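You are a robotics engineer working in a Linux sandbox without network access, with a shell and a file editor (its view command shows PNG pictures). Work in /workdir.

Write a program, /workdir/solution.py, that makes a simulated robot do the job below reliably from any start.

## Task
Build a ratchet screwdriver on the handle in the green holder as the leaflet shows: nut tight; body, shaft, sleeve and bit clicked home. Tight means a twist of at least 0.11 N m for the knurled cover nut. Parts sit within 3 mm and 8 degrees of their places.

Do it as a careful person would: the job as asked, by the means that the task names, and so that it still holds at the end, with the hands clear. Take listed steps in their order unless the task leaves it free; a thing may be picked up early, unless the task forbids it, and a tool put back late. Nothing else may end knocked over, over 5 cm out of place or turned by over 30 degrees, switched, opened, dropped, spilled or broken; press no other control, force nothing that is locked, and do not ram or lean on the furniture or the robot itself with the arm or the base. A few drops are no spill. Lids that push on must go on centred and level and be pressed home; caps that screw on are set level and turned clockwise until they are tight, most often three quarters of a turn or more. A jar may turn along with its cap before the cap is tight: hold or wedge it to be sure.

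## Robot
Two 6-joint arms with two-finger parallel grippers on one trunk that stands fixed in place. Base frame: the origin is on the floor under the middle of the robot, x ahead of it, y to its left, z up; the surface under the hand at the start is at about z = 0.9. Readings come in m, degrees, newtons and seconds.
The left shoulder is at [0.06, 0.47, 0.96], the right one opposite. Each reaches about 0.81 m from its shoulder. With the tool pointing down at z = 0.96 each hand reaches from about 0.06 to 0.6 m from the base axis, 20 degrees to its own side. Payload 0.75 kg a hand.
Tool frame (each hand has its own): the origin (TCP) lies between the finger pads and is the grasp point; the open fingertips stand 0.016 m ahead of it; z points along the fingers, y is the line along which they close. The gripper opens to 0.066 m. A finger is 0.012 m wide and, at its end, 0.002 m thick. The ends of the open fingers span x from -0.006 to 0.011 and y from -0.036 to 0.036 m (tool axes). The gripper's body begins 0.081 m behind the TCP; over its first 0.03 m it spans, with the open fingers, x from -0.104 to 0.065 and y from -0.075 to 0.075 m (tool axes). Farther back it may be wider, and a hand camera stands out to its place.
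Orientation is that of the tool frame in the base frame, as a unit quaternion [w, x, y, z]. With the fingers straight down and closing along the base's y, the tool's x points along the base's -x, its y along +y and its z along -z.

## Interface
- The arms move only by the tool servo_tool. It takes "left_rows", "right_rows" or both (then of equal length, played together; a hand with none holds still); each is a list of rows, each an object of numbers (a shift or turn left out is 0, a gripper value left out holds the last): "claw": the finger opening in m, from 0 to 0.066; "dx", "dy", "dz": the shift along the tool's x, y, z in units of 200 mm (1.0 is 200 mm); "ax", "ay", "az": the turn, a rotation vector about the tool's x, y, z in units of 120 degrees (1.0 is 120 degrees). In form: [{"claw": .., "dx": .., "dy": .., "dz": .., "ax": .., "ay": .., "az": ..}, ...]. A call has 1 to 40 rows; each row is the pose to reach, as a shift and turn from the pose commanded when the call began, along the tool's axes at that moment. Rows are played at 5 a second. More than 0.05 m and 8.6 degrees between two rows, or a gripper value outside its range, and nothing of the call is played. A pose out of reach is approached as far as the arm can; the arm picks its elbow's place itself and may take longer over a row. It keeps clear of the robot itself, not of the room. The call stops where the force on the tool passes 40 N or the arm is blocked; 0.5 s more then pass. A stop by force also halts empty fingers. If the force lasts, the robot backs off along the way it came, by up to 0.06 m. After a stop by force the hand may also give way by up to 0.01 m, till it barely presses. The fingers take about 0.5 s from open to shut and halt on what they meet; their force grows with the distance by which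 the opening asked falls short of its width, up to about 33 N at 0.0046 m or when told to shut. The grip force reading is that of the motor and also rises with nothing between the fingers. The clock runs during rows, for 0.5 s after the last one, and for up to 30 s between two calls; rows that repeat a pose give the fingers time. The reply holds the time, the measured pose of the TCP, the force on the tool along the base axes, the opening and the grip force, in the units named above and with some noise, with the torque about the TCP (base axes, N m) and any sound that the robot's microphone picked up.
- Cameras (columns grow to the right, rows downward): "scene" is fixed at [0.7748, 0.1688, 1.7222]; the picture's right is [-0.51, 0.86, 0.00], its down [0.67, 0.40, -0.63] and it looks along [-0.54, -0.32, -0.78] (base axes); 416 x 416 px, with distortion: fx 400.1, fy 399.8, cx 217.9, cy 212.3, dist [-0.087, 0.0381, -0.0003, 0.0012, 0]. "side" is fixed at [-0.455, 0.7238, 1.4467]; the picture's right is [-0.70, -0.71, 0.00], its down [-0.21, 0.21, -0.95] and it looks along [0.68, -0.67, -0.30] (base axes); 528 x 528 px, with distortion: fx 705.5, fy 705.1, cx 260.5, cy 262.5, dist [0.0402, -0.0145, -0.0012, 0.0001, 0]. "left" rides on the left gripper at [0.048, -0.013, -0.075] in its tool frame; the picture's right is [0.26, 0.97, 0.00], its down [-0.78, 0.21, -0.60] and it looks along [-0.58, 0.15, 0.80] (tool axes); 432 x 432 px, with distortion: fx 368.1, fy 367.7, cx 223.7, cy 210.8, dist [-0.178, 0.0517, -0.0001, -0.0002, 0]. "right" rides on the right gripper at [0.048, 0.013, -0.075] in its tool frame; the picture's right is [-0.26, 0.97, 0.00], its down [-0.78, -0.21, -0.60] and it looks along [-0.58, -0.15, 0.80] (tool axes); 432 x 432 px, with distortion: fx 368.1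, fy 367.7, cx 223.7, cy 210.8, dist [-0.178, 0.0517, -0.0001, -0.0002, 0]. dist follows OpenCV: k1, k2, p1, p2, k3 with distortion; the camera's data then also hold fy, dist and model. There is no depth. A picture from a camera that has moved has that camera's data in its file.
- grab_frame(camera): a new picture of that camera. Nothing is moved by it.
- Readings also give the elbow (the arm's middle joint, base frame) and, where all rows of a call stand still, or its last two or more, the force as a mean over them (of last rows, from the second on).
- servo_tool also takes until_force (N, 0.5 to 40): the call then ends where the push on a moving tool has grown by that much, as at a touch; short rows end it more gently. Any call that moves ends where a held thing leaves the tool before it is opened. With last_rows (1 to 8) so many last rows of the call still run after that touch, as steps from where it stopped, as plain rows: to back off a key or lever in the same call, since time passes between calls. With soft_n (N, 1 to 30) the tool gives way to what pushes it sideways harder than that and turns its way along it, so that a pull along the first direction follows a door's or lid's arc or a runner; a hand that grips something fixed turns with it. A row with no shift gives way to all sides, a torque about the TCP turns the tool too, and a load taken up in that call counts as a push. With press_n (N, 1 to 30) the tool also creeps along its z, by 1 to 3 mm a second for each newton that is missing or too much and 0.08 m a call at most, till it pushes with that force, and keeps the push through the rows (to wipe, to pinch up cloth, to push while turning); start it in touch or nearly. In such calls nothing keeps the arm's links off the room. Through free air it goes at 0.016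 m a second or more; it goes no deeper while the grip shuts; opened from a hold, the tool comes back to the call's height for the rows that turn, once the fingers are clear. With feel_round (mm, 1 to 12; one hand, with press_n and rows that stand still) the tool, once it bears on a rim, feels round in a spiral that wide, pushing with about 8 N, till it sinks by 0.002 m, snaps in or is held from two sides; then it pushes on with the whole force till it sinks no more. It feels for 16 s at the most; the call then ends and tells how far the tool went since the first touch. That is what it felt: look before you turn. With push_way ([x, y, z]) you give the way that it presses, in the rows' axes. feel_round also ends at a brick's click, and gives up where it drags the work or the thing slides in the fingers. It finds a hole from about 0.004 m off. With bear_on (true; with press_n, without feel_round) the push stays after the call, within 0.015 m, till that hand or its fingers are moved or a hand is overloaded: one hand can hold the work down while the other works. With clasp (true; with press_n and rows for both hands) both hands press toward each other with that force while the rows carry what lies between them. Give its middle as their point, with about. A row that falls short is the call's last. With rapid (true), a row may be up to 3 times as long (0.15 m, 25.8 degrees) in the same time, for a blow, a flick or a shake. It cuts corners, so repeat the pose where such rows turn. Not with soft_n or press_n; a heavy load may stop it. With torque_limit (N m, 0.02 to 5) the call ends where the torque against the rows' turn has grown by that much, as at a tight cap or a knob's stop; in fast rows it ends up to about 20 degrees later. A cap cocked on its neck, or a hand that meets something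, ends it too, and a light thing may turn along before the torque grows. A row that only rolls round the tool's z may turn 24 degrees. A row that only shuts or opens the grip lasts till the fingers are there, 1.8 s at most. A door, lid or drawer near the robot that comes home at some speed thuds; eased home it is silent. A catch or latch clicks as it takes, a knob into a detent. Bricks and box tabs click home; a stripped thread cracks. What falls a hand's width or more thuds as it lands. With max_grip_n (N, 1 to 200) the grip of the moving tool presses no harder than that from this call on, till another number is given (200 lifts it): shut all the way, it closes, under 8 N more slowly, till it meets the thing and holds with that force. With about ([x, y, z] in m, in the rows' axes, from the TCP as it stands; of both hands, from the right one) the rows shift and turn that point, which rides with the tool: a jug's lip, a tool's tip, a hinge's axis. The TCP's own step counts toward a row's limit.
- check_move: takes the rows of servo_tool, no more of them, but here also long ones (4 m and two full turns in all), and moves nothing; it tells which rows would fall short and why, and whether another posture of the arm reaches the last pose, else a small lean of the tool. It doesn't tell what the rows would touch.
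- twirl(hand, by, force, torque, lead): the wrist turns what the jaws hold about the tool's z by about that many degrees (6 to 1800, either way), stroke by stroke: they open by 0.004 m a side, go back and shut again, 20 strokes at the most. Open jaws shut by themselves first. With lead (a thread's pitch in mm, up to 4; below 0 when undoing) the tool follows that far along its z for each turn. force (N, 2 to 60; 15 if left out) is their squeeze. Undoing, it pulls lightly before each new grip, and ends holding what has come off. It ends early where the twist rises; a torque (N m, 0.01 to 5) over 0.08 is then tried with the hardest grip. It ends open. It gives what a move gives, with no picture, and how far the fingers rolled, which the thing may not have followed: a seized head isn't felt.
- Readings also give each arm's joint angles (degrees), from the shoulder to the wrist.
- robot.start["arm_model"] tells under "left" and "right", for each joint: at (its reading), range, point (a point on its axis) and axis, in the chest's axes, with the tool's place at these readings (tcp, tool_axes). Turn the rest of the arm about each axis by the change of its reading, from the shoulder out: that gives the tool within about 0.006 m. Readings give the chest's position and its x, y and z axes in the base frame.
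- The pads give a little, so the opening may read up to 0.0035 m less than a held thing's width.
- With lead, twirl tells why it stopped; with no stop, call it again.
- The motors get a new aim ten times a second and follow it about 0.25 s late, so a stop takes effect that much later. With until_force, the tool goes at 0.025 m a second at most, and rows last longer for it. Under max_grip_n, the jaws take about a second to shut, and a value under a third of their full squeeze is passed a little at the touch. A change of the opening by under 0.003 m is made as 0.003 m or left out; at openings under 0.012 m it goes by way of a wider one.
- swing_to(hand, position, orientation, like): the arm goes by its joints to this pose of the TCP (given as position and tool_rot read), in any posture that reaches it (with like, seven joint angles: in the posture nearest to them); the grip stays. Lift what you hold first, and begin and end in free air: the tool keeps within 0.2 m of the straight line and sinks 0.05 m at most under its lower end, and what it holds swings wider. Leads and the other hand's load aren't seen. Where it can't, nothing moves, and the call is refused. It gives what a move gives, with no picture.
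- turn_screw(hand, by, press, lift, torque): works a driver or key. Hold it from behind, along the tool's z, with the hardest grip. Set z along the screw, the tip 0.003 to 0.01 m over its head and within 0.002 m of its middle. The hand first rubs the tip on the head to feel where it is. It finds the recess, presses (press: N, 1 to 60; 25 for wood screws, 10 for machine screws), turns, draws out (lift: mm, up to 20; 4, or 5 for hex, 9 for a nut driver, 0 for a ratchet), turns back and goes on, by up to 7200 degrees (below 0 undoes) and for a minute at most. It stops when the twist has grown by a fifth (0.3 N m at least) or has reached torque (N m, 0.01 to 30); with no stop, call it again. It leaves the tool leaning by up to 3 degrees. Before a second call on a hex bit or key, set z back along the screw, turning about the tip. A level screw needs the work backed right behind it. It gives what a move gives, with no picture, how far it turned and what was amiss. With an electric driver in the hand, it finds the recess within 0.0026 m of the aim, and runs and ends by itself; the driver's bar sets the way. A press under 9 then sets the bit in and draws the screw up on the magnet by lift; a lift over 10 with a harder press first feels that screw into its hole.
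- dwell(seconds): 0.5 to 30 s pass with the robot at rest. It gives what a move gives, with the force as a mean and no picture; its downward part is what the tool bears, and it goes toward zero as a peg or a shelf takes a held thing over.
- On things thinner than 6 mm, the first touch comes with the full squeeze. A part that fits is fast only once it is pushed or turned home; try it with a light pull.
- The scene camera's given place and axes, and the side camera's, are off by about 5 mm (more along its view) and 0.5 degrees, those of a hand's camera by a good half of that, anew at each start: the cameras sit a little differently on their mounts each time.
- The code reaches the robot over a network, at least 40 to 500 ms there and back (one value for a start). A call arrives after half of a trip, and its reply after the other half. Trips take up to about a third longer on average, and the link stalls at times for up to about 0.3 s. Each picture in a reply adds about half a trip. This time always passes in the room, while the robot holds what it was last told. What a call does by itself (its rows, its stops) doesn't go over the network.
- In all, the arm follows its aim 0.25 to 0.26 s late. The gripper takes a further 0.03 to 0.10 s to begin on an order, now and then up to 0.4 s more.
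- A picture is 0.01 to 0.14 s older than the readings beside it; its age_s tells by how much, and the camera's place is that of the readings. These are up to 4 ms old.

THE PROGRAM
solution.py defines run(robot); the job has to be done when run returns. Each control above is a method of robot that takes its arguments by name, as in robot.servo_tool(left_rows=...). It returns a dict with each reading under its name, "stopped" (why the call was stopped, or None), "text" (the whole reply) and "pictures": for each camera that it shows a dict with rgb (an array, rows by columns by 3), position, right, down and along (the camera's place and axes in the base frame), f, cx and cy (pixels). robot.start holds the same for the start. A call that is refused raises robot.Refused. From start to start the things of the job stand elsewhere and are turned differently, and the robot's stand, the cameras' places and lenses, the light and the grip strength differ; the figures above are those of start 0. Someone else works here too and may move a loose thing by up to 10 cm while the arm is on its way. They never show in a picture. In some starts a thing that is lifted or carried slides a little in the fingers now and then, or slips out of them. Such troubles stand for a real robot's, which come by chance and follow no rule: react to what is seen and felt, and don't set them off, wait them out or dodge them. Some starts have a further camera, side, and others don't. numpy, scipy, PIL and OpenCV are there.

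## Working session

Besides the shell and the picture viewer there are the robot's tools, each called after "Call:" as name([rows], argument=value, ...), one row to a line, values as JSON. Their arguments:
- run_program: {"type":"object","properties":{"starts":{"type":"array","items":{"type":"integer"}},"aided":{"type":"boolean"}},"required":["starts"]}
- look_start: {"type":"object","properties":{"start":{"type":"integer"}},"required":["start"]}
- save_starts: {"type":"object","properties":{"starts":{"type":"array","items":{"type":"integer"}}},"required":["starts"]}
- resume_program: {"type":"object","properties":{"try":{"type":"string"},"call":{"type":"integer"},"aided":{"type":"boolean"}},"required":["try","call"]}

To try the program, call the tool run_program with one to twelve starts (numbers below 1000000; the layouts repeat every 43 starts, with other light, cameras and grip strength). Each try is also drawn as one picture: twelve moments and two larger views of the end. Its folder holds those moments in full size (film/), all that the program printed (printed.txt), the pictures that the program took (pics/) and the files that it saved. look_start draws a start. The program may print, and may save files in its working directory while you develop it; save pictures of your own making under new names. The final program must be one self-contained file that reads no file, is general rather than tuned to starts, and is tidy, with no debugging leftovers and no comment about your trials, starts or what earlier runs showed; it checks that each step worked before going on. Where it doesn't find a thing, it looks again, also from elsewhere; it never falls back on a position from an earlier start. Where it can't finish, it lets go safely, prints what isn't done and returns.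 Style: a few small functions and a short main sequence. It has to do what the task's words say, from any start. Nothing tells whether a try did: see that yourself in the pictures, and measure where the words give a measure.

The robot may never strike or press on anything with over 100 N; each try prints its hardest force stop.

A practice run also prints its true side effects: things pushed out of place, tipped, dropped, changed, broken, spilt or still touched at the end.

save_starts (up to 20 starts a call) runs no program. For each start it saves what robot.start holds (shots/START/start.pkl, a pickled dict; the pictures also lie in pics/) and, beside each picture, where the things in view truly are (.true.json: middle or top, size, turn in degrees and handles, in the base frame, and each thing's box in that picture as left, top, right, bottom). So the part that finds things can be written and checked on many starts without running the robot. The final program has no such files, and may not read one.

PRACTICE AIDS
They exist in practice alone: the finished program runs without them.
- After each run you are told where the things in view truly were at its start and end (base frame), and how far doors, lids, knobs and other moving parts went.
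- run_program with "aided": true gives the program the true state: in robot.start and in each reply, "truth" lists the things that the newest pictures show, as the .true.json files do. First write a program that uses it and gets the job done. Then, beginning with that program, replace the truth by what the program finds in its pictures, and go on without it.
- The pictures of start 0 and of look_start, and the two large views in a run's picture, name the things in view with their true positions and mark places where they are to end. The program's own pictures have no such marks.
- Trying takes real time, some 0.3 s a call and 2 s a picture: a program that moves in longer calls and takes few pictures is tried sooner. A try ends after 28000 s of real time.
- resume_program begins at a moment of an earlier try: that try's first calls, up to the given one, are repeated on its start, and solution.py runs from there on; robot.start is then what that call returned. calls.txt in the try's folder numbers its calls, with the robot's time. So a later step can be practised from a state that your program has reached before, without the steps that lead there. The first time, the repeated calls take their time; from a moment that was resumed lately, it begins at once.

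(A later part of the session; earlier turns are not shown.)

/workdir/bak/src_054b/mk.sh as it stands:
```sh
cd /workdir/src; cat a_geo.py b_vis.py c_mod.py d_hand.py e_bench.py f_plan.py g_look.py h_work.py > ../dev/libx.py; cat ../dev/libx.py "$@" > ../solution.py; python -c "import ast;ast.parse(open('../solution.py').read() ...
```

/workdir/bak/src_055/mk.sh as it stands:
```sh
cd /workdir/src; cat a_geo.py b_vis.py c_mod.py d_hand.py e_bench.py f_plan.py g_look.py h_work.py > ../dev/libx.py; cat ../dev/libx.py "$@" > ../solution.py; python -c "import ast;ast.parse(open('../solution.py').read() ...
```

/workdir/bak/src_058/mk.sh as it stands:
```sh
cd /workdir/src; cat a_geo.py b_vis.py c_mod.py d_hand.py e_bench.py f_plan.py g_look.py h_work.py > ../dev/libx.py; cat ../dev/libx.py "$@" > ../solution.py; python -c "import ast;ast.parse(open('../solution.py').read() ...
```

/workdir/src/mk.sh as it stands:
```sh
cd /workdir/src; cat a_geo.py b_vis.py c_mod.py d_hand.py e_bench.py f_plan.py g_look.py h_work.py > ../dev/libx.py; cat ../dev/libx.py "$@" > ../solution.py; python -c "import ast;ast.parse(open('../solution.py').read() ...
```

Call:
resume_program(try="058_start131", call=319)

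```text
start 131: the program ran to its end; ended at 1524 s after 293 calls; force stops 0; side effects: none; picture: runs/060_start131/film.png
truly, at the start (base frame, m): small bronze bush middle [0.387, 0.071, 0.931], turned -83.0 degrees; steel pawl middle [0.392, 0.026, 0.929], turned -83.0 degrees; steel pawl middle [0.397, -0.019, 0.929], turned -83.0 degrees; ratchet gear middle [0.455, 0.008, 0.932], turned -83.0 degrees; fluted selector collar middle [0.466, -0.089, 0.932], turned -83.0 degrees; rod magnet middle [0.403, -0.063, 0.928], turned -83.0 degrees; ratchet body middle [0.448, 0.068, 0.927], turned -83.0 degrees; knurled cover nut middle [0.473, -0.147, 0.934], turned -83.0 degrees; screwdriver shaft middle [0.46, -0.042, 0.95], turned -83.0 degrees; bit holder sleeve middle [0.408, -0.108, 0.94], turned -83.0 degrees; new cross-head bit middle [0.484, -0.278, 0.903], turned 162.0 degrees; bare screwdriver handle middle [0.423, -0.32, 0.962], turned -90.0 degrees; beige parts board middle [0.43, -0.035, 0.912], turned -83.0 degrees
truly, at the end (base frame, m): steel pawl middle [0.422, -0.33, 1.033], turned -94.0 degrees; ratchet gear middle [0.423, -0.32, 1.038], turned -88.0 degrees; fluted selector collar middle [0.422, -0.32, 1.026], turned -97.0 degrees; ratchet body middle [0.423, -0.32, 1.017], turned -94.0 degrees; knurled cover nut middle [0.423, -0.32, 1.042], turned -77.0 degrees; screwdriver shaft middle [0.46, -0.042, 0.95], turned -83.0 degrees; bit holder sleeve middle [0.408, -0.108, 0.94], turned -83.0 degrees; bare screwdriver handle middle [0.423, -0.32, 0.962], turned -94.0 degrees; deep nineteen millimetre socket middle [0.424, -0.731, 0.938], turned -99.0 degrees; screwdriver leaflet middle [0.64, -0.35, 1.033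], turned -90.0 degrees; deep twenty-four millimetre socket middle [0.499, -0.731, 0.938], turned -79.0 degrees; short twelve millimetre socket middle [0.363, -0.789, 0.919], turned -96.0 degrees
the collar is askew in the fingers
the nut is not where it was
```

```bash
cd /workdir; grep -E "^!!|^ recover|^ found|^ find|release|MOUNT|DONE|glance" runs/060_start131/log.txt | cut -c1-130 | head -30; cd src; sh mk.sh; cd ..; cp solution.py bak/solution_final3.py; cp -r src bak/src_061; diff bak/solution_final1.py solution.py | grep -c '^[<>]'; grep -cE "pickle|imwrite|open\(" solution.py; awk 'length>135' solution.py | wc -l
```

```text
MOUNT collar call 319 clock 779.7 real 0
 find collar
 found [ 0.472 -0.143  0.925] T 
!! the collar is askew in the fingers call 343
 recover ['collar', None] [37.8, 36.6]
  release [1.9 0.2 2.6 -0.5 0.3 -0.5] F[1.1, 0.8, 7.0] w37.8
MOUNT collar call 359 clock 896.3 real 74
 find collar
 found [ 0.462 -0.087  0.925] T 
  release [-0.3 0.1 0.7 -0.7 0.8 -0.7] F[3.9, 1.4, 0.2] w37.8
DONE collar yaw 1 T 
MOUNT nut call 411 clock 1006.4 real 134
!! the nut is not where it was call 413
 recover [None, None] [53.9, 36.6]
MOUNT nut call 416 clock 1020.4 real 140
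 find nut
  glance nut 0.00 False T 
  glance nut 0.00 False T 
  glance nut 0.43 [0.509, -0.14, 0.944] T 
  glance nut 0.37 [0.489, -0.154, 0.944] T 
  glance nut 0.99 [0.338, -0.086, 0.911] T 
  glance nut 0.96 [0.338, -0.085, 0.911] T 
 found [ 0.338 -0.085  0.9  ] T 
  release [1.0 0.0 4.3 0.2 -0.2 -0.0] F[3.1, 1.0, 2.4] w38.1
DONE nut yaw -29 T 
44
0
0
```

Call:
run_program(starts=[137,138,139,140,141,142,143,144,145,146,147,148])

```text
start 137: the program ran to its end; ended at 2186 s after 991 calls; force stops 0; side effects: none; picture: runs/061_start137/film.png
truly, at the start (base frame, m): small bronze bush middle [0.41, 0.228, 0.931], turned -87.0 degrees; steel pawl middle [0.412, 0.183, 0.929], turned -87.0 degrees; steel pawl middle [0.415, 0.138, 0.929], turned -87.0 degrees; ratchet gear middle [0.474, 0.162, 0.932], turned -87.0 degrees; fluted selector collar middle [0.479, 0.064, 0.932], turned -87.0 degrees; rod magnet middle [0.418, 0.093, 0.928], turned -87.0 degrees; ratchet body middle [0.47, 0.222, 0.927], turned -87.0 degrees; knurled cover nut middle [0.483, 0.006, 0.934], turned -87.0 degrees; screwdriver shaft middle [0.477, 0.112, 0.95], turned -87.0 degrees; bit holder sleeve middle [0.42, 0.048, 0.94], turned -87.0 degrees; new cross-head bit middle [0.409, -0.1, 0.903], turned 61.0 degrees; bare screwdriver handle middle [0.423, -0.17, 0.962], turned -90.0 degrees; beige parts board middle [0.446, 0.12, 0.912], turned -87.0 degrees; screwdriver leaflet middle [0.64, -0.2, 1.033], turned -90.0 degrees
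truly, at the end (base frame, m): small bronze bush middle [0.423, -0.17, 1.025], turned -123.0 degrees; steel pawl middle [0.423, -0.16, 1.033], turned 88.0 degrees; steel pawl middle [0.422, -0.18, 1.033], turned 87.0 degrees; ratchet gear middle [0.423, -0.17, 1.038], turned -157.0 degrees; fluted selector collar middle [0.423, -0.17, 1.026], turned -92.0 degrees; rod magnet middle [0.423, -0.171, 1.113], turned -132.0 degrees; ratchet body middle [0.423, -0.17, 1.017], turned -92.0 degrees; knurled cover nut middle [0.423, -0.17, 1.042], turned -127.0 degrees; screwdriver shaft middle [0.423, -0.17, 1.078], turned -97.0 degrees; bit holder sleeve middle [0.423, -0.17, 1.118], turned -97.0 degrees; new cross-head bit middle [0.423, -0.17, 1.132], turned 84.0 degrees; deep nineteen millimetre socket middle [0.424, -0.581, 0.938], turned -99.0 degrees; short twelve millimetre socket middle [0.363, -0.639, 0.919], turned -96.0 degrees; deep twenty-four millimetre socket middle [0.499, -0.581, 0.938], turned -79.0 degrees; short twenty-two millimetre socket middle [0.435, -0.638, 0.919], turned -98.0 degrees; short nineteen millimetre socket middle [0.363, -0.7, 0.919], turned -94.0 degrees

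start 138: the program ran to its end; ended at 2450 s after 976 calls; force stops 0; side effects: none; picture: runs/061_start138/film.png
truly, at the start (base frame, m): small bronze bush middle [0.413, 0.188, 0.931], turned -97.0 degrees; steel pawl middle [0.407, 0.143, 0.929], turned -97.0 degrees; steel pawl middle [0.401, 0.099, 0.929], turned -97.0 degrees; ratchet gear middle [0.463, 0.111, 0.932], turned -97.0 degrees; fluted selector collar middle [0.45, 0.014, 0.932], turned -97.0 degrees; rod magnet middle [0.395, 0.054, 0.928], turned -97.0 degrees; ratchet body middle [0.471, 0.17, 0.927], turned -97.0 degrees; knurled cover nut middle [0.443, -0.044, 0.934], turned -97.0 degrees; screwdriver shaft middle [0.457, 0.061, 0.95], turned -97.0 degrees; bit holder sleeve middle [0.389, 0.01, 0.94], turned -97.0 degrees; new cross-head bit middle [0.371, -0.192, 0.903], turned 93.0 degrees; beige parts board middle [0.428, 0.075, 0.912], turned -97.0 degrees; deep nineteen millimetre socket middle [0.424, -0.631, 0.938], turned -99.0 degrees; short twelve millimetre socket middle [0.363, -0.689, 0.919], turned -96.0 degrees; bare screwdriver handle middle [0.423, -0.22, 0.962], turned -90.0 degrees; deep twenty-four millimetre socket middle [0.499, -0.631, 0.938], turned -79.0 degrees
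truly, at the end (base frame, m): small bronze bush middle [0.423, -0.22, 1.025], turned -126.0 degrees; steel pawl middle [0.423, -0.21, 1.033], turned 90.0 degrees; steel pawl middle [0.423, -0.23, 1.033], turned 90.0 degrees; ratchet gear middle [0.423, -0.22, 1.038], turned -148.0 degrees; fluted selector collar middle [0.423, -0.22, 1.026], turned -88.0 degrees; rod magnet middle [0.423, -0.22, 1.113], turned -140.0 degrees; ratchet body middle [0.423, -0.22, 1.017], turned -90.0 degrees; knurled cover nut middle [0.423, -0.22, 1.042], turned -122.0 degrees; screwdriver shaft middle [0.423, -0.22, 1.078], turned -88.0 degrees; bit holder sleeve middle [0.423, -0.22, 1.118], turned -90.0 degrees; new cross-head bit middle [0.423, -0.22, 1.132], turned 30.0 degrees; deep nineteen millimetre socket middle [0.424, -0.631, 0.938], turned -99.0 degrees; bare screwdriver handle middle [0.423, -0.22, 0.962], turned -90.0 degrees; short twelve millimetre socket middle [0.363, -0.689, 0.919], turned -96.0 degrees; deep twenty-four millimetre socket middle [0.499, -0.631, 0.938], turned -79.0 degrees; short twenty-two millimetre socket middle [0.435, -0.688, 0.919], turned -98.0 degrees

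start 139: the program ran to its end; ended at 2529 s after 1067 calls; force stops 0; side effects: none; picture: runs/061_start139/film.png
truly, at the start (base frame, m): small bronze bush middle [0.378, 0.283, 0.931], turned -90.0 degrees; steel pawl middle [0.378, 0.238, 0.929], turned -90.0 degrees; steel pawl middle [0.378, 0.193, 0.929], turned -90.0 degrees; ratchet gear middle [0.438, 0.213, 0.932], turned -90.0 degrees; fluted selector collar middle [0.437, 0.115, 0.932], turned -90.0 degrees; rod magnet middle [0.377, 0.148, 0.928], turned -90.0 degrees; ratchet body middle [0.438, 0.273, 0.927], turned -90.0 degrees; knurled cover nut middle [0.437, 0.057, 0.934], turned -90.0 degrees; screwdriver shaft middle [0.438, 0.163, 0.95], turned -90.0 degrees; bit holder sleeve middle [0.377, 0.103, 0.94], turned -90.0 degrees; deep nineteen millimetre socket middle [0.424, -0.531, 0.938], turned -99.0 degrees; short twelve millimetre socket middle [0.363, -0.589, 0.919], turned -96.0 degrees; beige parts board middle [0.408, 0.173, 0.912], turned -90.0 degrees; short twenty-two millimetre socket middle [0.435, -0.588, 0.919], turned -98.0 degrees; short nineteen millimetre socket middle [0.363, -0.65, 0.919], turned -94.0 degrees; deep twenty-four millimetre socket middle [0.499, -0.531, 0.938], turned -79.0 degrees
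truly, at the end (base frame, m): small bronze bush middle [0.423, -0.12, 1.025], turned -151.0 degrees; steel pawl middle [0.423, -0.11, 1.033], turned 89.0 degrees; steel pawl middle [0.423, -0.13, 1.033], turned 89.0 degrees; ratchet gear middle [0.423, -0.12, 1.038], turned -88.0 degrees; fluted selector collar middle [0.423, -0.12, 1.026], turned -90.0 degrees; rod magnet middle [0.423, -0.12, 1.113], turned -123.0 degrees; ratchet body middle [0.423, -0.12, 1.017], turned -91.0 degrees; knurled cover nut middle [0.423, -0.12, 1.042], turned -106.0 degrees; screwdriver shaft middle [0.423, -0.12, 1.078], turned -88.0 degrees; bit holder sleeve middle [0.423, -0.12, 1.118], turned -92.0 degrees; new cross-head bit middle [0.423, -0.12, 1.132], turned -150.0 degrees; deep nineteen millimetre socket middle [0.424, -0.531, 0.938], turned -99.0 degrees; short twelve millimetre socket middle [0.363, -0.589, 0.919], turned -96.0 degrees; short twenty-two millimetre socket middle [0.435, -0.588, 0.919], turned -98.0 degrees; short nineteen millimetre socket middle [0.363, -0.65, 0.919], turned -94.0 degrees; deep twenty-four millimetre socket middle [0.499, -0.531, 0.938], turned -79.0 degrees
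truly, parts that move: clear bit cover turns from 0 (shut) to 200 (open) degrees: 200 at the start, 200 to 200 on the way, 200 at the end
the bit is not to be seen
the hands find no way to take the bit to its place

start 140: the program ran to its end; ended at 1991 s after 894 calls; force stops 0; side effects: none; picture: runs/061_start140/film.png
truly, at the start (base frame, m): small bronze bush middle [0.39, 0.162, 0.931], turned -90.0 degrees; steel pawl middle [0.39, 0.117, 0.929], turned -90.0 degrees; steel pawl middle [0.39, 0.072, 0.929], turned -90.0 degrees; ratchet gear middle [0.45, 0.092, 0.932], turned -90.0 degrees; fluted selector collar middle [0.449, -0.006, 0.932], turned -90.0 degrees; rod magnet middle [0.39, 0.027, 0.928], turned -90.0 degrees; ratchet body middle [0.45, 0.152, 0.927], turned -90.0 degrees; knurled cover nut middle [0.449, -0.064, 0.934], turned -90.0 degrees; screwdriver shaft middle [0.45, 0.042, 0.95], turned -90.0 degrees; bit holder sleeve middle [0.389, -0.018, 0.94], turned -90.0 degrees; new cross-head bit middle [0.466, -0.156, 0.903], turned 138.0 degrees; bare screwdriver handle middle [0.423, -0.22, 0.962], turned -90.0 degrees; beige parts board middle [0.42, 0.052, 0.912], turned -90.0 degrees; screwdriver leaflet middle [0.622, -0.247, 1.033], turned -91.0 degrees
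truly, at the end (base frame, m): small bronze bush middle [0.423, -0.22, 1.025], turned -60.0 degrees; steel pawl middle [0.423, -0.21, 1.033], turned 89.0 degrees; steel pawl middle [0.423, -0.23, 1.033], turned 89.0 degrees; ratchet gear middle [0.423, -0.22, 1.038], turned -147.0 degrees; fluted selector collar middle [0.423, -0.22, 1.026], turned -91.0 degrees; rod magnet middle [0.422, -0.22, 1.113], turned -119.0 degrees; ratchet body middle [0.423, -0.22, 1.017], turned -91.0 degrees; knurled cover nut middle [0.423, -0.22, 1.042], turned -107.0 degrees; screwdriver shaft middle [0.422, -0.22, 1.078], turned -87.0 degrees; bit holder sleeve middle [0.422, -0.22, 1.118], turned -87.0 degrees; new cross-head bit middle [0.422, -0.22, 1.132], turned 33.0 degrees; deep nineteen millimetre socket middle [0.424, -0.631, 0.938], turned -99.0 degrees; bare screwdriver handle middle [0.423, -0.22, 0.962], turned -91.0 degrees; short twelve millimetre socket middle [0.363, -0.689, 0.919], turned -96.0 degrees; short twenty-two millimetre socket middle [0.435, -0.688, 0.919], turned -98.0 degrees; short ten millimetre socket middle [0.433, -0.75, 0.919], turned -74.0 degrees

start 141: the program ran to its end; ended at 1735 s after 798 calls; force stops 0; side effects: none; picture: runs/061_start141/film.png
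truly, at the start (base frame, m): small bronze bush middle [0.407, 0.189, 0.931], turned -102.0 degrees; steel pawl middle [0.398, 0.145, 0.929], turned -102.0 degrees; steel pawl middle [0.388, 0.101, 0.929], turned -102.0 degrees; ratchet gear middle [0.451, 0.108, 0.932], turned -102.0 degrees; fluted selector collar middle [0.43, 0.012, 0.932], turned -102.0 degrees; rod magnet middle [0.379, 0.057, 0.928], turned -102.0 degrees; ratchet body middle [0.464, 0.167, 0.927], turned -102.0 degrees; knurled cover nut middle [0.418, -0.044, 0.934], turned -102.0 degrees; screwdriver shaft middle [0.44, 0.059, 0.95], turned -102.0 degrees; bit holder sleeve middle [0.369, 0.013, 0.94], turned -102.0 degrees; new cross-head bit middle [0.346, -0.105, 0.903], turned -152.0 degrees; bare screwdriver handle middle [0.423, -0.22, 0.962], turned -90.0 degrees; beige parts board middle [0.413, 0.075, 0.912], turned -102.0 degrees
truly, at the end (base frame, m): small bronze bush middle [0.423, -0.22, 1.025], turned -119.0 degrees; steel pawl middle [0.423, -0.21, 1.033], turned 91.0 degrees; steel pawl middle [0.423, -0.23, 1.033], turned 92.0 degrees; ratchet gear middle [0.423, -0.22, 1.038], turned -148.0 degrees; fluted selector collar middle [0.423, -0.22, 1.026], turned -91.0 degrees; rod magnet middle [0.423, -0.22, 1.113], turned -121.0 degrees; ratchet body middle [0.423, -0.22, 1.017], turned -89.0 degrees; knurled cover nut middle [0.423, -0.22, 1.042], turned -119.0 degrees; screwdriver shaft middle [0.423, -0.22, 1.078], turned -88.0 degrees; bit holder sleeve middle [0.423, -0.22, 1.118], turned -151.0 degrees; new cross-head bit middle [0.423, -0.22, 1.132], turned 92.0 degrees; deep nineteen millimetre socket middle [0.424, -0.631, 0.938], turned -99.0 degrees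; bare screwdriver handle middle [0.423, -0.22, 0.962], turned -90.0 degrees; short twelve millimetre socket middle [0.363, -0.689, 0.919], turned -96.0 degrees; deep twenty-four millimetre socket middle [0.499, -0.631, 0.938], turned -79.0 degrees; short twenty-two millimetre socket middle [0.435, -0.688, 0.919], turned -98.0 degrees

start 142: the program ran to its end; ended at 1935 s after 885 calls; force stops 0; side effects: none; picture: runs/061_start142/film.png
truly, at the start (base frame, m): small bronze bush middle [0.34, 0.223, 0.931], turned -86.0 degrees; steel pawl middle [0.343, 0.178, 0.929], turned -86.0 degrees; steel pawl middle [0.346, 0.133, 0.929], turned -86.0 degrees; ratchet gear middle [0.405, 0.157, 0.932], turned -86.0 degrees; fluted selector collar middle [0.412, 0.059, 0.932], turned -86.0 degrees; rod magnet middle [0.35, 0.088, 0.928], turned -86.0 degrees; ratchet body middle [0.4, 0.217, 0.927], turned -86.0 degrees; knurled cover nut middle [0.416, 0.002, 0.934], turned -86.0 degrees; screwdriver shaft middle [0.408, 0.107, 0.95], turned -86.0 degrees; bit holder sleeve middle [0.353, 0.043, 0.94], turned -86.0 degrees; new cross-head bit middle [0.273, 0.029, 0.903], turned 25.0 degrees; deep nineteen millimetre socket middle [0.374, -0.581, 0.938], turned -99.0 degrees; beige parts board middle [0.378, 0.115, 0.912], turned -86.0 degrees; short twelve millimetre socket middle [0.313, -0.639, 0.919], turned -96.0 degrees; deep twenty-four millimetre socket middle [0.449, -0.581, 0.938], turned -79.0 degrees; short twenty-two millimetre socket middle [0.385, -0.638, 0.919], turned -98.0 degrees
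truly, at the end (base frame, m): small bronze bush middle [0.373, -0.17, 1.025], turned -119.0 degrees; steel pawl middle [0.373, -0.16, 1.033], turned 88.0 degrees; steel pawl middle [0.373, -0.18, 1.033], turned 88.0 degrees; ratchet gear middle [0.373, -0.17, 1.038], turned -91.0 degrees; fluted selector collar middle [0.373, -0.17, 1.026], turned -95.0 degrees; rod magnet middle [0.373, -0.17, 1.113], turned -82.0 degrees; ratchet body middle [0.373, -0.17, 1.017], turned -92.0 degrees; knurled cover nut middle [0.373, -0.17, 1.042], turned -122.0 degrees; screwdriver shaft middle [0.373, -0.17, 1.078], turned -92.0 degrees; bit holder sleeve middle [0.373, -0.17, 1.118], turned -92.0 degrees; new cross-head bit middle [0.373, -0.17, 1.132], turned 88.0 degrees; deep nineteen millimetre socket middle [0.374, -0.581, 0.938], turned -99.0 degrees; short twelve millimetre socket middle [0.313, -0.639, 0.919], turned -96.0 degrees; deep twenty-four millimetre socket middle [0.449, -0.581, 0.938], turned -79.0 degrees; short twenty-two millimetre socket middle [0.385, -0.638, 0.919], turned -98.0 degrees; deep seventeen millimetre socket middle [0.452, -0.639, 0.938], turned -78.0 degrees

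start 143: the program ran to its end; ended at 2431 s after 1040 calls; force stops 0; side effects: none; picture: runs/061_start143/film.png
truly, at the start (base frame, m): small bronze bush middle [0.388, 0.137, 0.931], turned -97.0 degrees; steel pawl middle [0.382, 0.093, 0.929], turned -97.0 degrees; steel pawl middle [0.377, 0.048, 0.929], turned -97.0 degrees; ratchet gear middle [0.439, 0.06, 0.932], turned -97.0 degrees; fluted selector collar middle [0.427, -0.037, 0.932], turned -97.0 degrees; rod magnet middle [0.371, 0.003, 0.928], turned -97.0 degrees; ratchet body middle [0.446, 0.12, 0.927], turned -97.0 degrees; knurled cover nut middle [0.419, -0.094, 0.934], turned -97.0 degrees; screwdriver shaft middle [0.432, 0.011, 0.95], turned -97.0 degrees; bit holder sleeve middle [0.365, -0.041, 0.94], turned -97.0 degrees; new cross-head bit middle [0.513, -0.087, 0.903], turned -173.0 degrees; bare screwdriver handle middle [0.423, -0.22, 0.962], turned -90.0 degrees; beige parts board middle [0.404, 0.024, 0.912], turned -97.0 degrees; screwdriver leaflet middle [0.64, -0.25, 1.033], turned -90.0 degrees
truly, at the end (base frame, m): small bronze bush middle [0.423, -0.22, 1.025], turned -118.0 degrees; steel pawl middle [0.423, -0.21, 1.033], turned 90.0 degrees; steel pawl middle [0.423, -0.23, 1.033], turned 90.0 degrees; ratchet gear middle [0.423, -0.22, 1.038], turned -87.0 degrees; fluted selector collar middle [0.423, -0.22, 1.026], turned -88.0 degrees; rod magnet middle [0.423, -0.22, 1.113], turned -117.0 degrees; ratchet body middle [0.423, -0.22, 1.017], turned -90.0 degrees; knurled cover nut middle [0.423, -0.22, 1.042], turned -120.0 degrees; screwdriver shaft middle [0.423, -0.22, 1.078], turned -27.0 degrees; bit holder sleeve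 middle [0.423, -0.22, 1.118], turned -147.0 degrees; new cross-head bit middle [0.423, -0.22, 1.132], turned 35.0 degrees; deep nineteen millimetre socket middle [0.424, -0.631, 0.938], turned -99.0 degrees; bare screwdriver handle middle [0.423, -0.22, 0.962], turned -90.0 degrees; short twelve millimetre socket middle [0.363, -0.689, 0.919], turned -96.0 degrees; deep twenty-four millimetre socket middle [0.499, -0.631, 0.938], turned -79.0 degrees; short twenty-two millimetre socket middle [0.435, -0.688, 0.919], turned -98.0 degrees
the fingers have missed the bit
the shaft is not where it was

start 144: the program ran to its end; ended at 1882 s after 858 calls; force stops 0; side effects: none; picture: runs/061_start144/film.png
truly, at the start (base frame, m): small bronze bush middle [0.376, 0.145, 0.931], turned -80.0 degrees; steel pawl middle [0.384, 0.1, 0.929], turned -80.0 degrees; steel pawl middle [0.392, 0.056, 0.929], turned -80.0 degrees; ratchet gear middle [0.448, 0.087, 0.932], turned -80.0 degrees; fluted selector collar middle [0.465, -0.01, 0.932], turned -80.0 degrees; rod magnet middle [0.4, 0.012, 0.928], turned -80.0 degrees; ratchet body middle [0.437, 0.146, 0.927], turned -80.0 degrees; knurled cover nut middle [0.476, -0.067, 0.934], turned -80.0 degrees; screwdriver shaft middle [0.457, 0.037, 0.95], turned -80.0 degrees; bit holder sleeve middle [0.409, -0.032, 0.94], turned -80.0 degrees; new cross-head bit middle [0.504, -0.166, 0.903], turned -87.0 degrees; bare screwdriver handle middle [0.423, -0.22, 0.962], turned -90.0 degrees; beige parts board middle [0.425, 0.042, 0.912], turned -80.0 degrees; screwdriver leaflet middle [0.631, -0.277, 1.033], turned -89.0 degrees
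truly, at the end (base frame, m): small bronze bush middle [0.423, -0.22, 1.025], turned -135.0 degrees; steel pawl middle [0.423, -0.21, 1.033], turned 91.0 degrees; steel pawl middle [0.423, -0.23, 1.033], turned -90.0 degrees; ratchet gear middle [0.423, -0.22, 1.038], turned -148.0 degrees; fluted selector collar middle [0.423, -0.22, 1.026], turned -91.0 degrees; rod magnet middle [0.423, -0.22, 1.113], turned -90.0 degrees; ratchet body middle [0.423, -0.22, 1.017], turned -90.0 degrees; knurled cover nut middle [0.423, -0.22, 1.042], turned -118.0 degrees; screwdriver shaft middle [0.423, -0.22, 1.078], turned -88.0 degrees; bit holder sleeve middle [0.423, -0.22, 1.118], turned -89.0 degrees; new cross-head bit middle [0.423, -0.22, 1.132], turned 147.0 degrees; deep nineteen millimetre socket middle [0.424, -0.631, 0.938], turned -99.0 degrees; bare screwdriver handle middle [0.423, -0.22, 0.962], turned -90.0 degrees; short twelve millimetre socket middle [0.363, -0.689, 0.919], turned -96.0 degrees; deep twenty-four millimetre socket middle [0.499, -0.631, 0.938], turned -79.0 degrees; short twenty-two millimetre socket middle [0.435, -0.688, 0.919], turned -98.0 degrees
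the bush is not where it was

start 145: the program ran to its end; ended at 2184 s after 996 calls; force stops 0; side effects: none; picture: runs/061_start145/film.png
truly, at the start (base frame, m): small bronze bush middle [0.394, 0.226, 0.931], turned -91.0 degrees; steel pawl middle [0.394, 0.181, 0.929], turned -91.0 degrees; steel pawl middle [0.393, 0.136, 0.929], turned -91.0 degrees; ratchet gear middle [0.453, 0.155, 0.932], turned -91.0 degrees; fluted selector collar middle [0.452, 0.057, 0.932], turned -91.0 degrees; rod magnet middle [0.392, 0.091, 0.928], turned -91.0 degrees; ratchet body middle [0.454, 0.215, 0.927], turned -91.0 degrees; knurled cover nut middle [0.451, -0.001, 0.934], turned -91.0 degrees; screwdriver shaft middle [0.453, 0.105, 0.95], turned -91.0 degrees; bit holder sleeve middle [0.392, 0.046, 0.94], turned -91.0 degrees; new cross-head bit middle [0.367, -0.098, 0.903], turned -14.0 degrees; deep nineteen millimetre socket middle [0.424, -0.581, 0.938], turned -99.0 degrees; short twelve millimetre socket middle [0.363, -0.639, 0.919], turned -96.0 degrees; beige parts board middle [0.423, 0.115, 0.912], turned -91.0 degrees; deep twenty-four millimetre socket middle [0.499, -0.581, 0.938], turned -79.0 degrees; short twenty-two millimetre socket middle [0.435, -0.638, 0.919], turned -98.0 degrees
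truly, at the end (base frame, m): small bronze bush middle [0.423, -0.17, 1.025], turned -61.0 degrees; steel pawl middle [0.423, -0.16, 1.033], turned 90.0 degrees; steel pawl middle [0.423, -0.18, 1.033], turned 90.0 degrees; ratchet gear middle [0.423, -0.17, 1.038], turned -152.0 degrees; fluted selector collar middle [0.423, -0.17, 1.026], turned -93.0 degrees; ratchet body middle [0.423, -0.17, 1.017], turned -90.0 degrees; knurled cover nut middle [0.423, -0.17, 1.042], turned -90.0 degrees; screwdriver shaft middle [0.423, -0.17, 1.078], turned -152.0 degrees; bit holder sleeve middle [0.423, -0.17, 1.118], turned -92.0 degrees; new cross-head bit middle [0.423, -0.17, 1.132], turned 93.0 degrees; deep nineteen millimetre socket middle [0.424, -0.581, 0.938], turned -99.0 degrees; short twelve millimetre socket middle [0.363, -0.639, 0.919], turned -96.0 degrees; deep twenty-four millimetre socket middle [0.499, -0.581, 0.938], turned -79.0 degrees; short twenty-two millimetre socket middle [0.435, -0.638, 0.919], turned -98.0 degrees; short nineteen millimetre socket middle [0.363, -0.7, 0.919], turned -94.0 degrees; deep seventeen millimetre socket middle [0.502, -0.639, 0.938], turned -78.0 degrees

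start 146: the program ran to its end; ended at 1835 s after 742 calls; force stops 0; side effects: none; picture: runs/061_start146/film.png
truly, at the start (base frame, m): small bronze bush middle [0.366, 0.242, 0.931], turned -100.0 degrees; steel pawl middle [0.358, 0.198, 0.929], turned -100.0 degrees; steel pawl middle [0.35, 0.153, 0.929], turned -100.0 degrees; ratchet gear middle [0.413, 0.162, 0.932], turned -100.0 degrees; fluted selector collar middle [0.396, 0.066, 0.932], turned -100.0 degrees; rod magnet middle [0.342, 0.109, 0.928], turned -100.0 degrees; ratchet body middle [0.424, 0.221, 0.927], turned -100.0 degrees; knurled cover nut middle [0.385, 0.009, 0.934], turned -100.0 degrees; screwdriver shaft middle [0.404, 0.113, 0.95], turned -100.0 degrees; bit holder sleeve middle [0.335, 0.065, 0.94], turned -100.0 degrees; new cross-head bit middle [0.261, -0.003, 0.903], turned -83.0 degrees; deep nineteen millimetre socket middle [0.374, -0.581, 0.938], turned -99.0 degrees; deep twenty-four millimetre socket middle [0.449, -0.581, 0.938], turned -79.0 degrees; short twelve millimetre socket middle [0.313, -0.639, 0.919], turned -96.0 degrees; beige parts board middle [0.376, 0.128, 0.912], turned -100.0 degrees; short twenty-two millimetre socket middle [0.385, -0.638, 0.919], turned -98.0 degrees
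truly, at the end (base frame, m): small bronze bush middle [0.373, -0.17, 1.025], turned -151.0 degrees; steel pawl middle [0.373, -0.16, 1.033], turned 89.0 degrees; steel pawl middle [0.373, -0.18, 1.033], turned 89.0 degrees; ratchet gear middle [0.373, -0.17, 1.038], turned -151.0 degrees; fluted selector collar middle [0.373, -0.17, 1.026], turned -91.0 degrees; ratchet body middle [0.373, -0.17, 1.017], turned -91.0 degrees; knurled cover nut middle [0.373, -0.17, 1.042], turned 162.0 degrees; screwdriver shaft middle [0.373, -0.17, 1.078], turned -149.0 degrees; bit holder sleeve middle [0.373, -0.17, 1.118], turned -150.0 degrees; new cross-head bit middle [0.373, -0.17, 1.132], turned 91.0 degrees; deep nineteen millimetre socket middle [0.374, -0.581, 0.938], turned -99.0 degrees; short twelve millimetre socket middle [0.313, -0.639, 0.919], turned -96.0 degrees; deep twenty-four millimetre socket middle [0.449, -0.581, 0.938], turned -79.0 degrees; short twenty-two millimetre socket middle [0.385, -0.638, 0.919], turned -98.0 degrees; deep seventeen millimetre socket middle [0.452, -0.639, 0.938], turned -78.0 degrees; bare screwdriver handle middle [0.373, -0.17, 0.962], turned -91.0 degrees

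start 147: the program ran to its end; ended at 2042 s after 915 calls; force stops 0; side effects: none; picture: runs/061_start147/film.png
truly, at the start (base frame, m): small bronze bush middle [0.412, 0.176, 0.931], turned -91.0 degrees; steel pawl middle [0.411, 0.131, 0.929], turned -91.0 degrees; steel pawl middle [0.41, 0.086, 0.929], turned -91.0 degrees; ratchet gear middle [0.47, 0.105, 0.932], turned -91.0 degrees; fluted selector collar middle [0.468, 0.007, 0.932], turned -91.0 degrees; rod magnet middle [0.409, 0.041, 0.928], turned -91.0 degrees; ratchet body middle [0.471, 0.165, 0.927], turned -91.0 degrees; knurled cover nut middle [0.467, -0.051, 0.934], turned -91.0 degrees; screwdriver shaft middle [0.469, 0.055, 0.95], turned -91.0 degrees; bit holder sleeve middle [0.408, -0.003, 0.94], turned -91.0 degrees; new cross-head bit middle [0.356, -0.122, 0.903], turned 75.0 degrees; deep nineteen millimetre socket middle [0.424, -0.631, 0.938], turned -99.0 degrees; beige parts board middle [0.439, 0.066, 0.912], turned -91.0 degrees; short twelve millimetre socket middle [0.363, -0.689, 0.919], turned -96.0 degrees; deep twenty-four millimetre socket middle [0.499, -0.631, 0.938], turned -79.0 degrees; bare screwdriver handle middle [0.423, -0.22, 0.962], turned -90.0 degrees
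truly, at the end (base frame, m): small bronze bush middle [0.423, -0.22, 1.025], turned -125.0 degrees; steel pawl middle [0.423, -0.21, 1.033], turned 90.0 degrees; steel pawl middle [0.423, -0.23, 1.033], turned 90.0 degrees; ratchet gear middle [0.423, -0.22, 1.038], turned -150.0 degrees; fluted selector collar middle [0.423, -0.22, 1.026], turned -115.0 degrees; rod magnet middle [0.423, -0.22, 1.113], turned -123.0 degrees; ratchet body middle [0.423, -0.22, 1.017], turned -90.0 degrees; knurled cover nut middle [0.423, -0.22, 1.042], turned -104.0 degrees; screwdriver shaft middle [0.423, -0.22, 1.078], turned -90.0 degrees; bit holder sleeve middle [0.423, -0.22, 1.118], turned -88.0 degrees; new cross-head bit middle [0.423, -0.22, 1.132], turned 33.0 degrees; deep nineteen millimetre socket middle [0.424, -0.631, 0.938], turned -99.0 degrees; bare screwdriver handle middle [0.423, -0.22, 0.962], turned -90.0 degrees; short twelve millimetre socket middle [0.363, -0.689, 0.919], turned -96.0 degrees; deep twenty-four millimetre socket middle [0.499, -0.631, 0.938], turned -79.0 degrees; screwdriver leaflet middle [0.594, -0.329, 1.033], turned -95.0 degrees
stopped in row 8 (left hand): the held thing left the tool; the commanded pose is now the measured one
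stopped in row 10 (right hand): the held thing left the tool; the commanded pose is now the measured one

start 148: the program ran to its end; ended at 1751 s after 780 calls; force stops 0; side effects: none; picture: runs/061_start148/film.png
truly, at the start (base frame, m): small bronze bush middle [0.383, 0.184, 0.931], turned -90.0 degrees; steel pawl middle [0.383, 0.139, 0.929], turned -90.0 degrees; steel pawl middle [0.383, 0.094, 0.929], turned -90.0 degrees; ratchet gear middle [0.443, 0.113, 0.932], turned -90.0 degrees; fluted selector collar middle [0.443, 0.015, 0.932], turned -90.0 degrees; rod magnet middle [0.383, 0.049, 0.928], turned -90.0 degrees; ratchet body middle [0.443, 0.173, 0.927], turned -90.0 degrees; knurled cover nut middle [0.443, -0.043, 0.934], turned -90.0 degrees; screwdriver shaft middle [0.443, 0.063, 0.95], turned -90.0 degrees; bit holder sleeve middle [0.383, 0.004, 0.94], turned -90.0 degrees; new cross-head bit middle [0.318, -0.09, 0.903], turned 108.0 degrees; bare screwdriver handle middle [0.423, -0.22, 0.962], turned -90.0 degrees; beige parts board middle [0.413, 0.074, 0.912], turned -90.0 degrees; screwdriver leaflet middle [0.573, -0.324, 1.033], turned -96.0 degrees
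truly, at the end (base frame, m): small bronze bush middle [0.423, -0.22, 1.025], turned -122.0 degrees; steel pawl middle [0.423, -0.21, 1.033], turned 89.0 degrees; steel pawl middle [0.422, -0.23, 1.033], turned 89.0 degrees; ratchet gear middle [0.423, -0.22, 1.038], turned -92.0 degrees; fluted selector collar middle [0.423, -0.22, 1.026], turned -91.0 degrees; rod magnet middle [0.422, -0.22, 1.113], turned -125.0 degrees; ratchet body middle [0.423, -0.22, 1.017], turned -91.0 degrees; knurled cover nut middle [0.423, -0.22, 1.042], turned -106.0 degrees; screwdriver shaft middle [0.422, -0.22, 1.078], turned -92.0 degrees; bit holder sleeve middle [0.422, -0.22, 1.118], turned -91.0 degrees; new cross-head bit middle [0.422, -0.22, 1.132], turned 30.0 degrees; deep nineteen millimetre socket middle [0.424, -0.631, 0.938], turned -99.0 degrees; bare screwdriver handle middle [0.423, -0.22, 0.962], turned -91.0 degrees; short twelve millimetre socket middle [0.363, -0.689, 0.919], turned -96.0 degrees; screwdriver leaflet middle [0.573, -0.324, 1.033], turned -96.0 degrees; deep twenty-four millimetre socket middle [0.499, -0.631, 0.938], turned -79.0 degrees
```

```bash
cd /workdir; cmp solution.py bak/solution_final3.py && echo same; wc solution.py; ls runs | tail -14; ls runs/061_start147 runs/061_start147/pics | head -80; cat runs/061_start147/printed.txt
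```

```text
same
 1719 11462 89989 solution.py
059_start131
060_start131
061_start137
061_start138
061_start139
061_start140
061_start141
061_start142
061_start143
061_start144
061_start145
061_start146
061_start147
061_start148
runs/061_start147:
calls.txt
film
film.png
pics
printed.txt
solution.py

runs/061_start147/pics:
000_left.json
000_left.png
000_right.json
000_right.png
000_scene.json
000_scene.png
000_side.json
000_side.png
006_scene.json
006_scene.png
009_right.json
009_right.png
012_right.json
012_right.png
013_right.json
013_right.png
016_right.json
016_right.png
022_left.json
022_left.png
028_right.json
028_right.png
031_right.json
031_right.png
032_right.json
032_right.png
038_left.json
038_left.png
040_left.json
040_left.png
044_left.json
044_left.png
066_left.json
066_left.png
069_left.json
069_left.png
072_left.json
072_left.png
074_left.json
074_left.png
076_left.json
076_left.png
087_left.json
087_left.png
089_left.json
089_left.png
105_right.json
105_right.png
107_right.json
107_right.png
112_right.json
112_right.png
128_right.json
128_right.png
130_right.json
130_right.png
141_right.json
141_right.png
144_right.json
144_right.png
146_right.json
146_right.png
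148_right.json
148_right.png
159_right.json
159_right.png
164_left.json
164_left.png
166_left.json
166_left.png
168_left.json
stopped in row 8 (left hand): the held thing left the tool; the commanded pose is now the measured one
stopped in row 10 (right hand): the held thing left the tool; the commanded pose is now the measured one
```

```bash
cd /workdir; cat runs/061_start147/calls.txt | cut -c1-200 | head -260
```

```text
1 3.8 s servo_tool
2 4.7 s swing_to
3 9.9 s servo_tool
4 10.7 s swing_to
5 10.8 s grab_frame
6 17.6 s servo_tool
7 17.7 s grab_frame
8 22.8 s servo_tool
9 22.9 s grab_frame
10 24.1 s grab_frame
11 32.0 s servo_tool
12 32.0 s grab_frame
13 39.4 s servo_tool
14 40.2 s swing_to
15 46.1 s servo_tool
16 46.2 s grab_frame
17 53.5 s servo_tool
18 54.4 s swing_to
19 60.7 s servo_tool
20 60.8 s grab_frame
21 70.9 s servo_tool
22 71.0 s grab_frame
23 73.3 s grab_frame
24 109.6 s servo_tool
25 110.4 s swing_to
26 117.2 s servo_tool
27 117.3 s grab_frame
28 119.8 s servo_tool
29 119.9 s grab_frame
30 122.5 s servo_tool
31 124.3 s servo_tool
32 124.3 s grab_frame
33 126.9 s servo_tool
34 128.7 s servo_tool
35 130.5 s servo_tool
36 132.2 s servo_tool
37 134.0 s servo_tool
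38 135.8 s servo_tool
39 137.6 s servo_tool
40 139.4 s servo_tool
41 141.2 s servo_tool
42 143.0 s servo_tool
43 144.7 s servo_tool
44 147.3 s servo_tool
45 148.3 s servo_tool
46 149.4 s servo_tool
47 151.8 s servo_tool
48 152.7 s swing_to
49 155.1 s servo_tool
50 155.2 s grab_frame
51 177.7 s servo_tool
52 177.7 s grab_frame
53 199.7 s servo_tool
54 199.7 s grab_frame
55 202.2 s servo_tool
56 202.3 s grab_frame
57 205.1 s servo_tool
58 205.1 s grab_frame
59 207.7 s servo_tool
60 209.5 s servo_tool
61 211.3 s servo_tool
62 213.1 s servo_tool
63 214.9 s servo_tool
64 216.1 s servo_tool
65 218.8 s servo_tool
66 224.5 s servo_tool
67 224.6 s grab_frame
68 226.8 s servo_tool
69 226.8 s grab_frame
70 229.3 s servo_tool
71 231.1 s servo_tool
72 232.9 s servo_tool
73 234.7 s servo_tool
74 236.5 s servo_tool
75 238.3 s servo_tool
76 240.1 s servo_tool
77 241.9 s servo_tool
78 243.5 s servo_tool
79 245.9 s servo_tool
80 255.0 s servo_tool
81 255.9 s swing_to
82 263.6 s servo_tool
83 263.7 s grab_frame
84 266.7 s servo_tool
85 266.8 s grab_frame
86 269.2 s servo_tool
87 271.1 s servo_tool
88 272.9 s servo_tool
89 272.9 s grab_frame
90 275.6 s servo_tool
91 277.4 s servo_tool
92 279.3 s servo_tool
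93 281.1 s servo_tool
94 282.9 s servo_tool
95 284.7 s servo_tool
96 286.5 s servo_tool
97 288.4 s servo_tool
98 290.2 s servo_tool
99 291.4 s servo_tool
100 293.2 s servo_tool
101 301.1 s servo_tool
102 302.5 s servo_tool
103 302.6 s grab_frame
104 304.6 s servo_tool
105 304.7 s grab_frame
106 307.0 s servo_tool
107 308.8 s servo_tool
108 310.6 s servo_tool
109 312.4 s servo_tool
110 314.2 s servo_tool
111 316.0 s servo_tool
112 317.8 s servo_tool
113 320.4 s servo_tool
114 322.4 s servo_tool
115 322.5 s grab_frame
116 324.2 s servo_tool
117 326.5 s servo_tool
118 326.6 s grab_frame
119 329.9 s servo_tool
120 329.9 s grab_frame
121 332.3 s servo_tool
122 332.4 s grab_frame
123 334.9 s servo_tool
124 336.7 s servo_tool
125 338.5 s servo_tool
126 340.3 s servo_tool
127 342.1 s servo_tool
128 344.3 s servo_tool
129 345.5 s servo_tool
130 346.4 s servo_tool
131 348.6 s servo_tool
132 348.7 s grab_frame
133 365.7 s servo_tool
134 366.5 s swing_to
135 373.6 s servo_tool
136 373.7 s grab_frame
137 376.0 s servo_tool
138 376.1 s grab_frame
139 378.2 s servo_tool
140 378.3 s grab_frame
141 380.7 s servo_tool
142 382.5 s servo_tool
143 384.3 s servo_tool
144 386.1 s servo_tool
145 387.3 s servo_tool
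146 389.1 s servo_tool
147 394.1 s servo_tool
148 394.1 s grab_frame
149 396.1 s servo_tool
150 396.2 s grab_frame
151 398.5 s servo_tool
152 400.3 s servo_tool
153 402.1 s servo_tool
154 403.9 s servo_tool
155 405.7 s servo_tool
156 407.4 s servo_tool
157 409.2 s servo_tool
158 411.0 s servo_tool
159 412.8 s servo_tool
160 414.6 s servo_tool
161 416.6 s servo_tool
162 418.4 s servo_tool
163 420.2 s servo_tool
164 422.0 s servo_tool
165 423.0 s servo_tool
166 425.0 s servo_tool
167 434.3 s servo_tool
168 435.1 s swing_to
169 443.2 s servo_tool
170 443.3 s grab_frame
171 445.7 s servo_tool
172 445.8 s grab_frame
173 448.1 s servo_tool
174 449.7 s servo_tool
175 449.8 s grab_frame
176 452.1 s servo_tool
177 454.0 s servo_tool
178 455.2 s servo_tool
179 457.0 s servo_tool
180 465.3 s servo_tool
181 466.7 s servo_tool
182 466.8 s grab_frame
183 469.7 s servo_tool
184 469.8 s grab_frame
185 472.9 s servo_tool
186 474.7 s servo_tool
187 476.5 s servo_tool
188 478.3 s servo_tool
189 480.1 s servo_tool
190 482.5 s servo_tool
191 482.6 s grab_frame
192 485.0 s servo_tool
193 487.0 s servo_tool
194 487.1 s grab_frame
195 499.4 s servo_tool
196 500.3 s swing_to
197 507.2 s servo_tool
198 507.3 s grab_frame
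199 509.6 s servo_tool
200 509.7 s grab_frame
201 512.1 s servo_tool
202 513.9 s servo_tool
203 514.0 s grab_frame
204 516.3 s servo_tool
205 518.1 s servo_tool
206 519.9 s servo_tool
207 521.1 s servo_tool
208 523.3 s servo_tool
209 529.4 s servo_tool
210 529.5 s grab_frame
211 531.3 s servo_tool
212 531.4 s grab_frame
213 533.7 s servo_tool
214 535.5 s servo_tool
215 537.3 s servo_tool
216 539.1 s servo_tool
217 540.8 s servo_tool
218 542.7 s servo_tool
219 544.5 s servo_tool
220 546.3 s servo_tool
221 548.1 s servo_tool
222 549.3 s servo_tool
223 551.5 s servo_tool
224 559.8 s servo_tool
225 560.6 s swing_to
226 568.5 s servo_tool
227 568.6 s grab_frame
228 570.9 s servo_tool
229 571.0 s grab_frame
230 573.4 s servo_tool
231 575.1 s servo_tool
232 576.9 s servo_tool
233 578.7 s servo_tool
234 580.5 s servo_tool
235 580.6 s grab_frame
236 583.0 s servo_tool
237 584.8 s servo_tool
238 586.0 s servo_tool
239 587.8 s servo_tool
240 598.7 s servo_tool
241 600.1 s servo_tool
242 600.2 s grab_frame
243 602.5 s servo_tool
244 602.6 s grab_frame
245 605.6 s servo_tool
246 607.1 s servo_tool
247 608.9 s servo_tool
248 610.7 s servo_tool
249 612.5 s servo_tool
250 614.3 s servo_tool
251 616.1 s servo_tool
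252 617.9 s servo_tool
253 619.7 s servo_tool
254 621.5 s servo_tool
255 623.3 s servo_tool
256 625.1 s servo_tool
257 626.9 s servo_tool
258 628.8 s servo_tool
259 630.8 s servo_tool
260 632.6 s servo_tool
```

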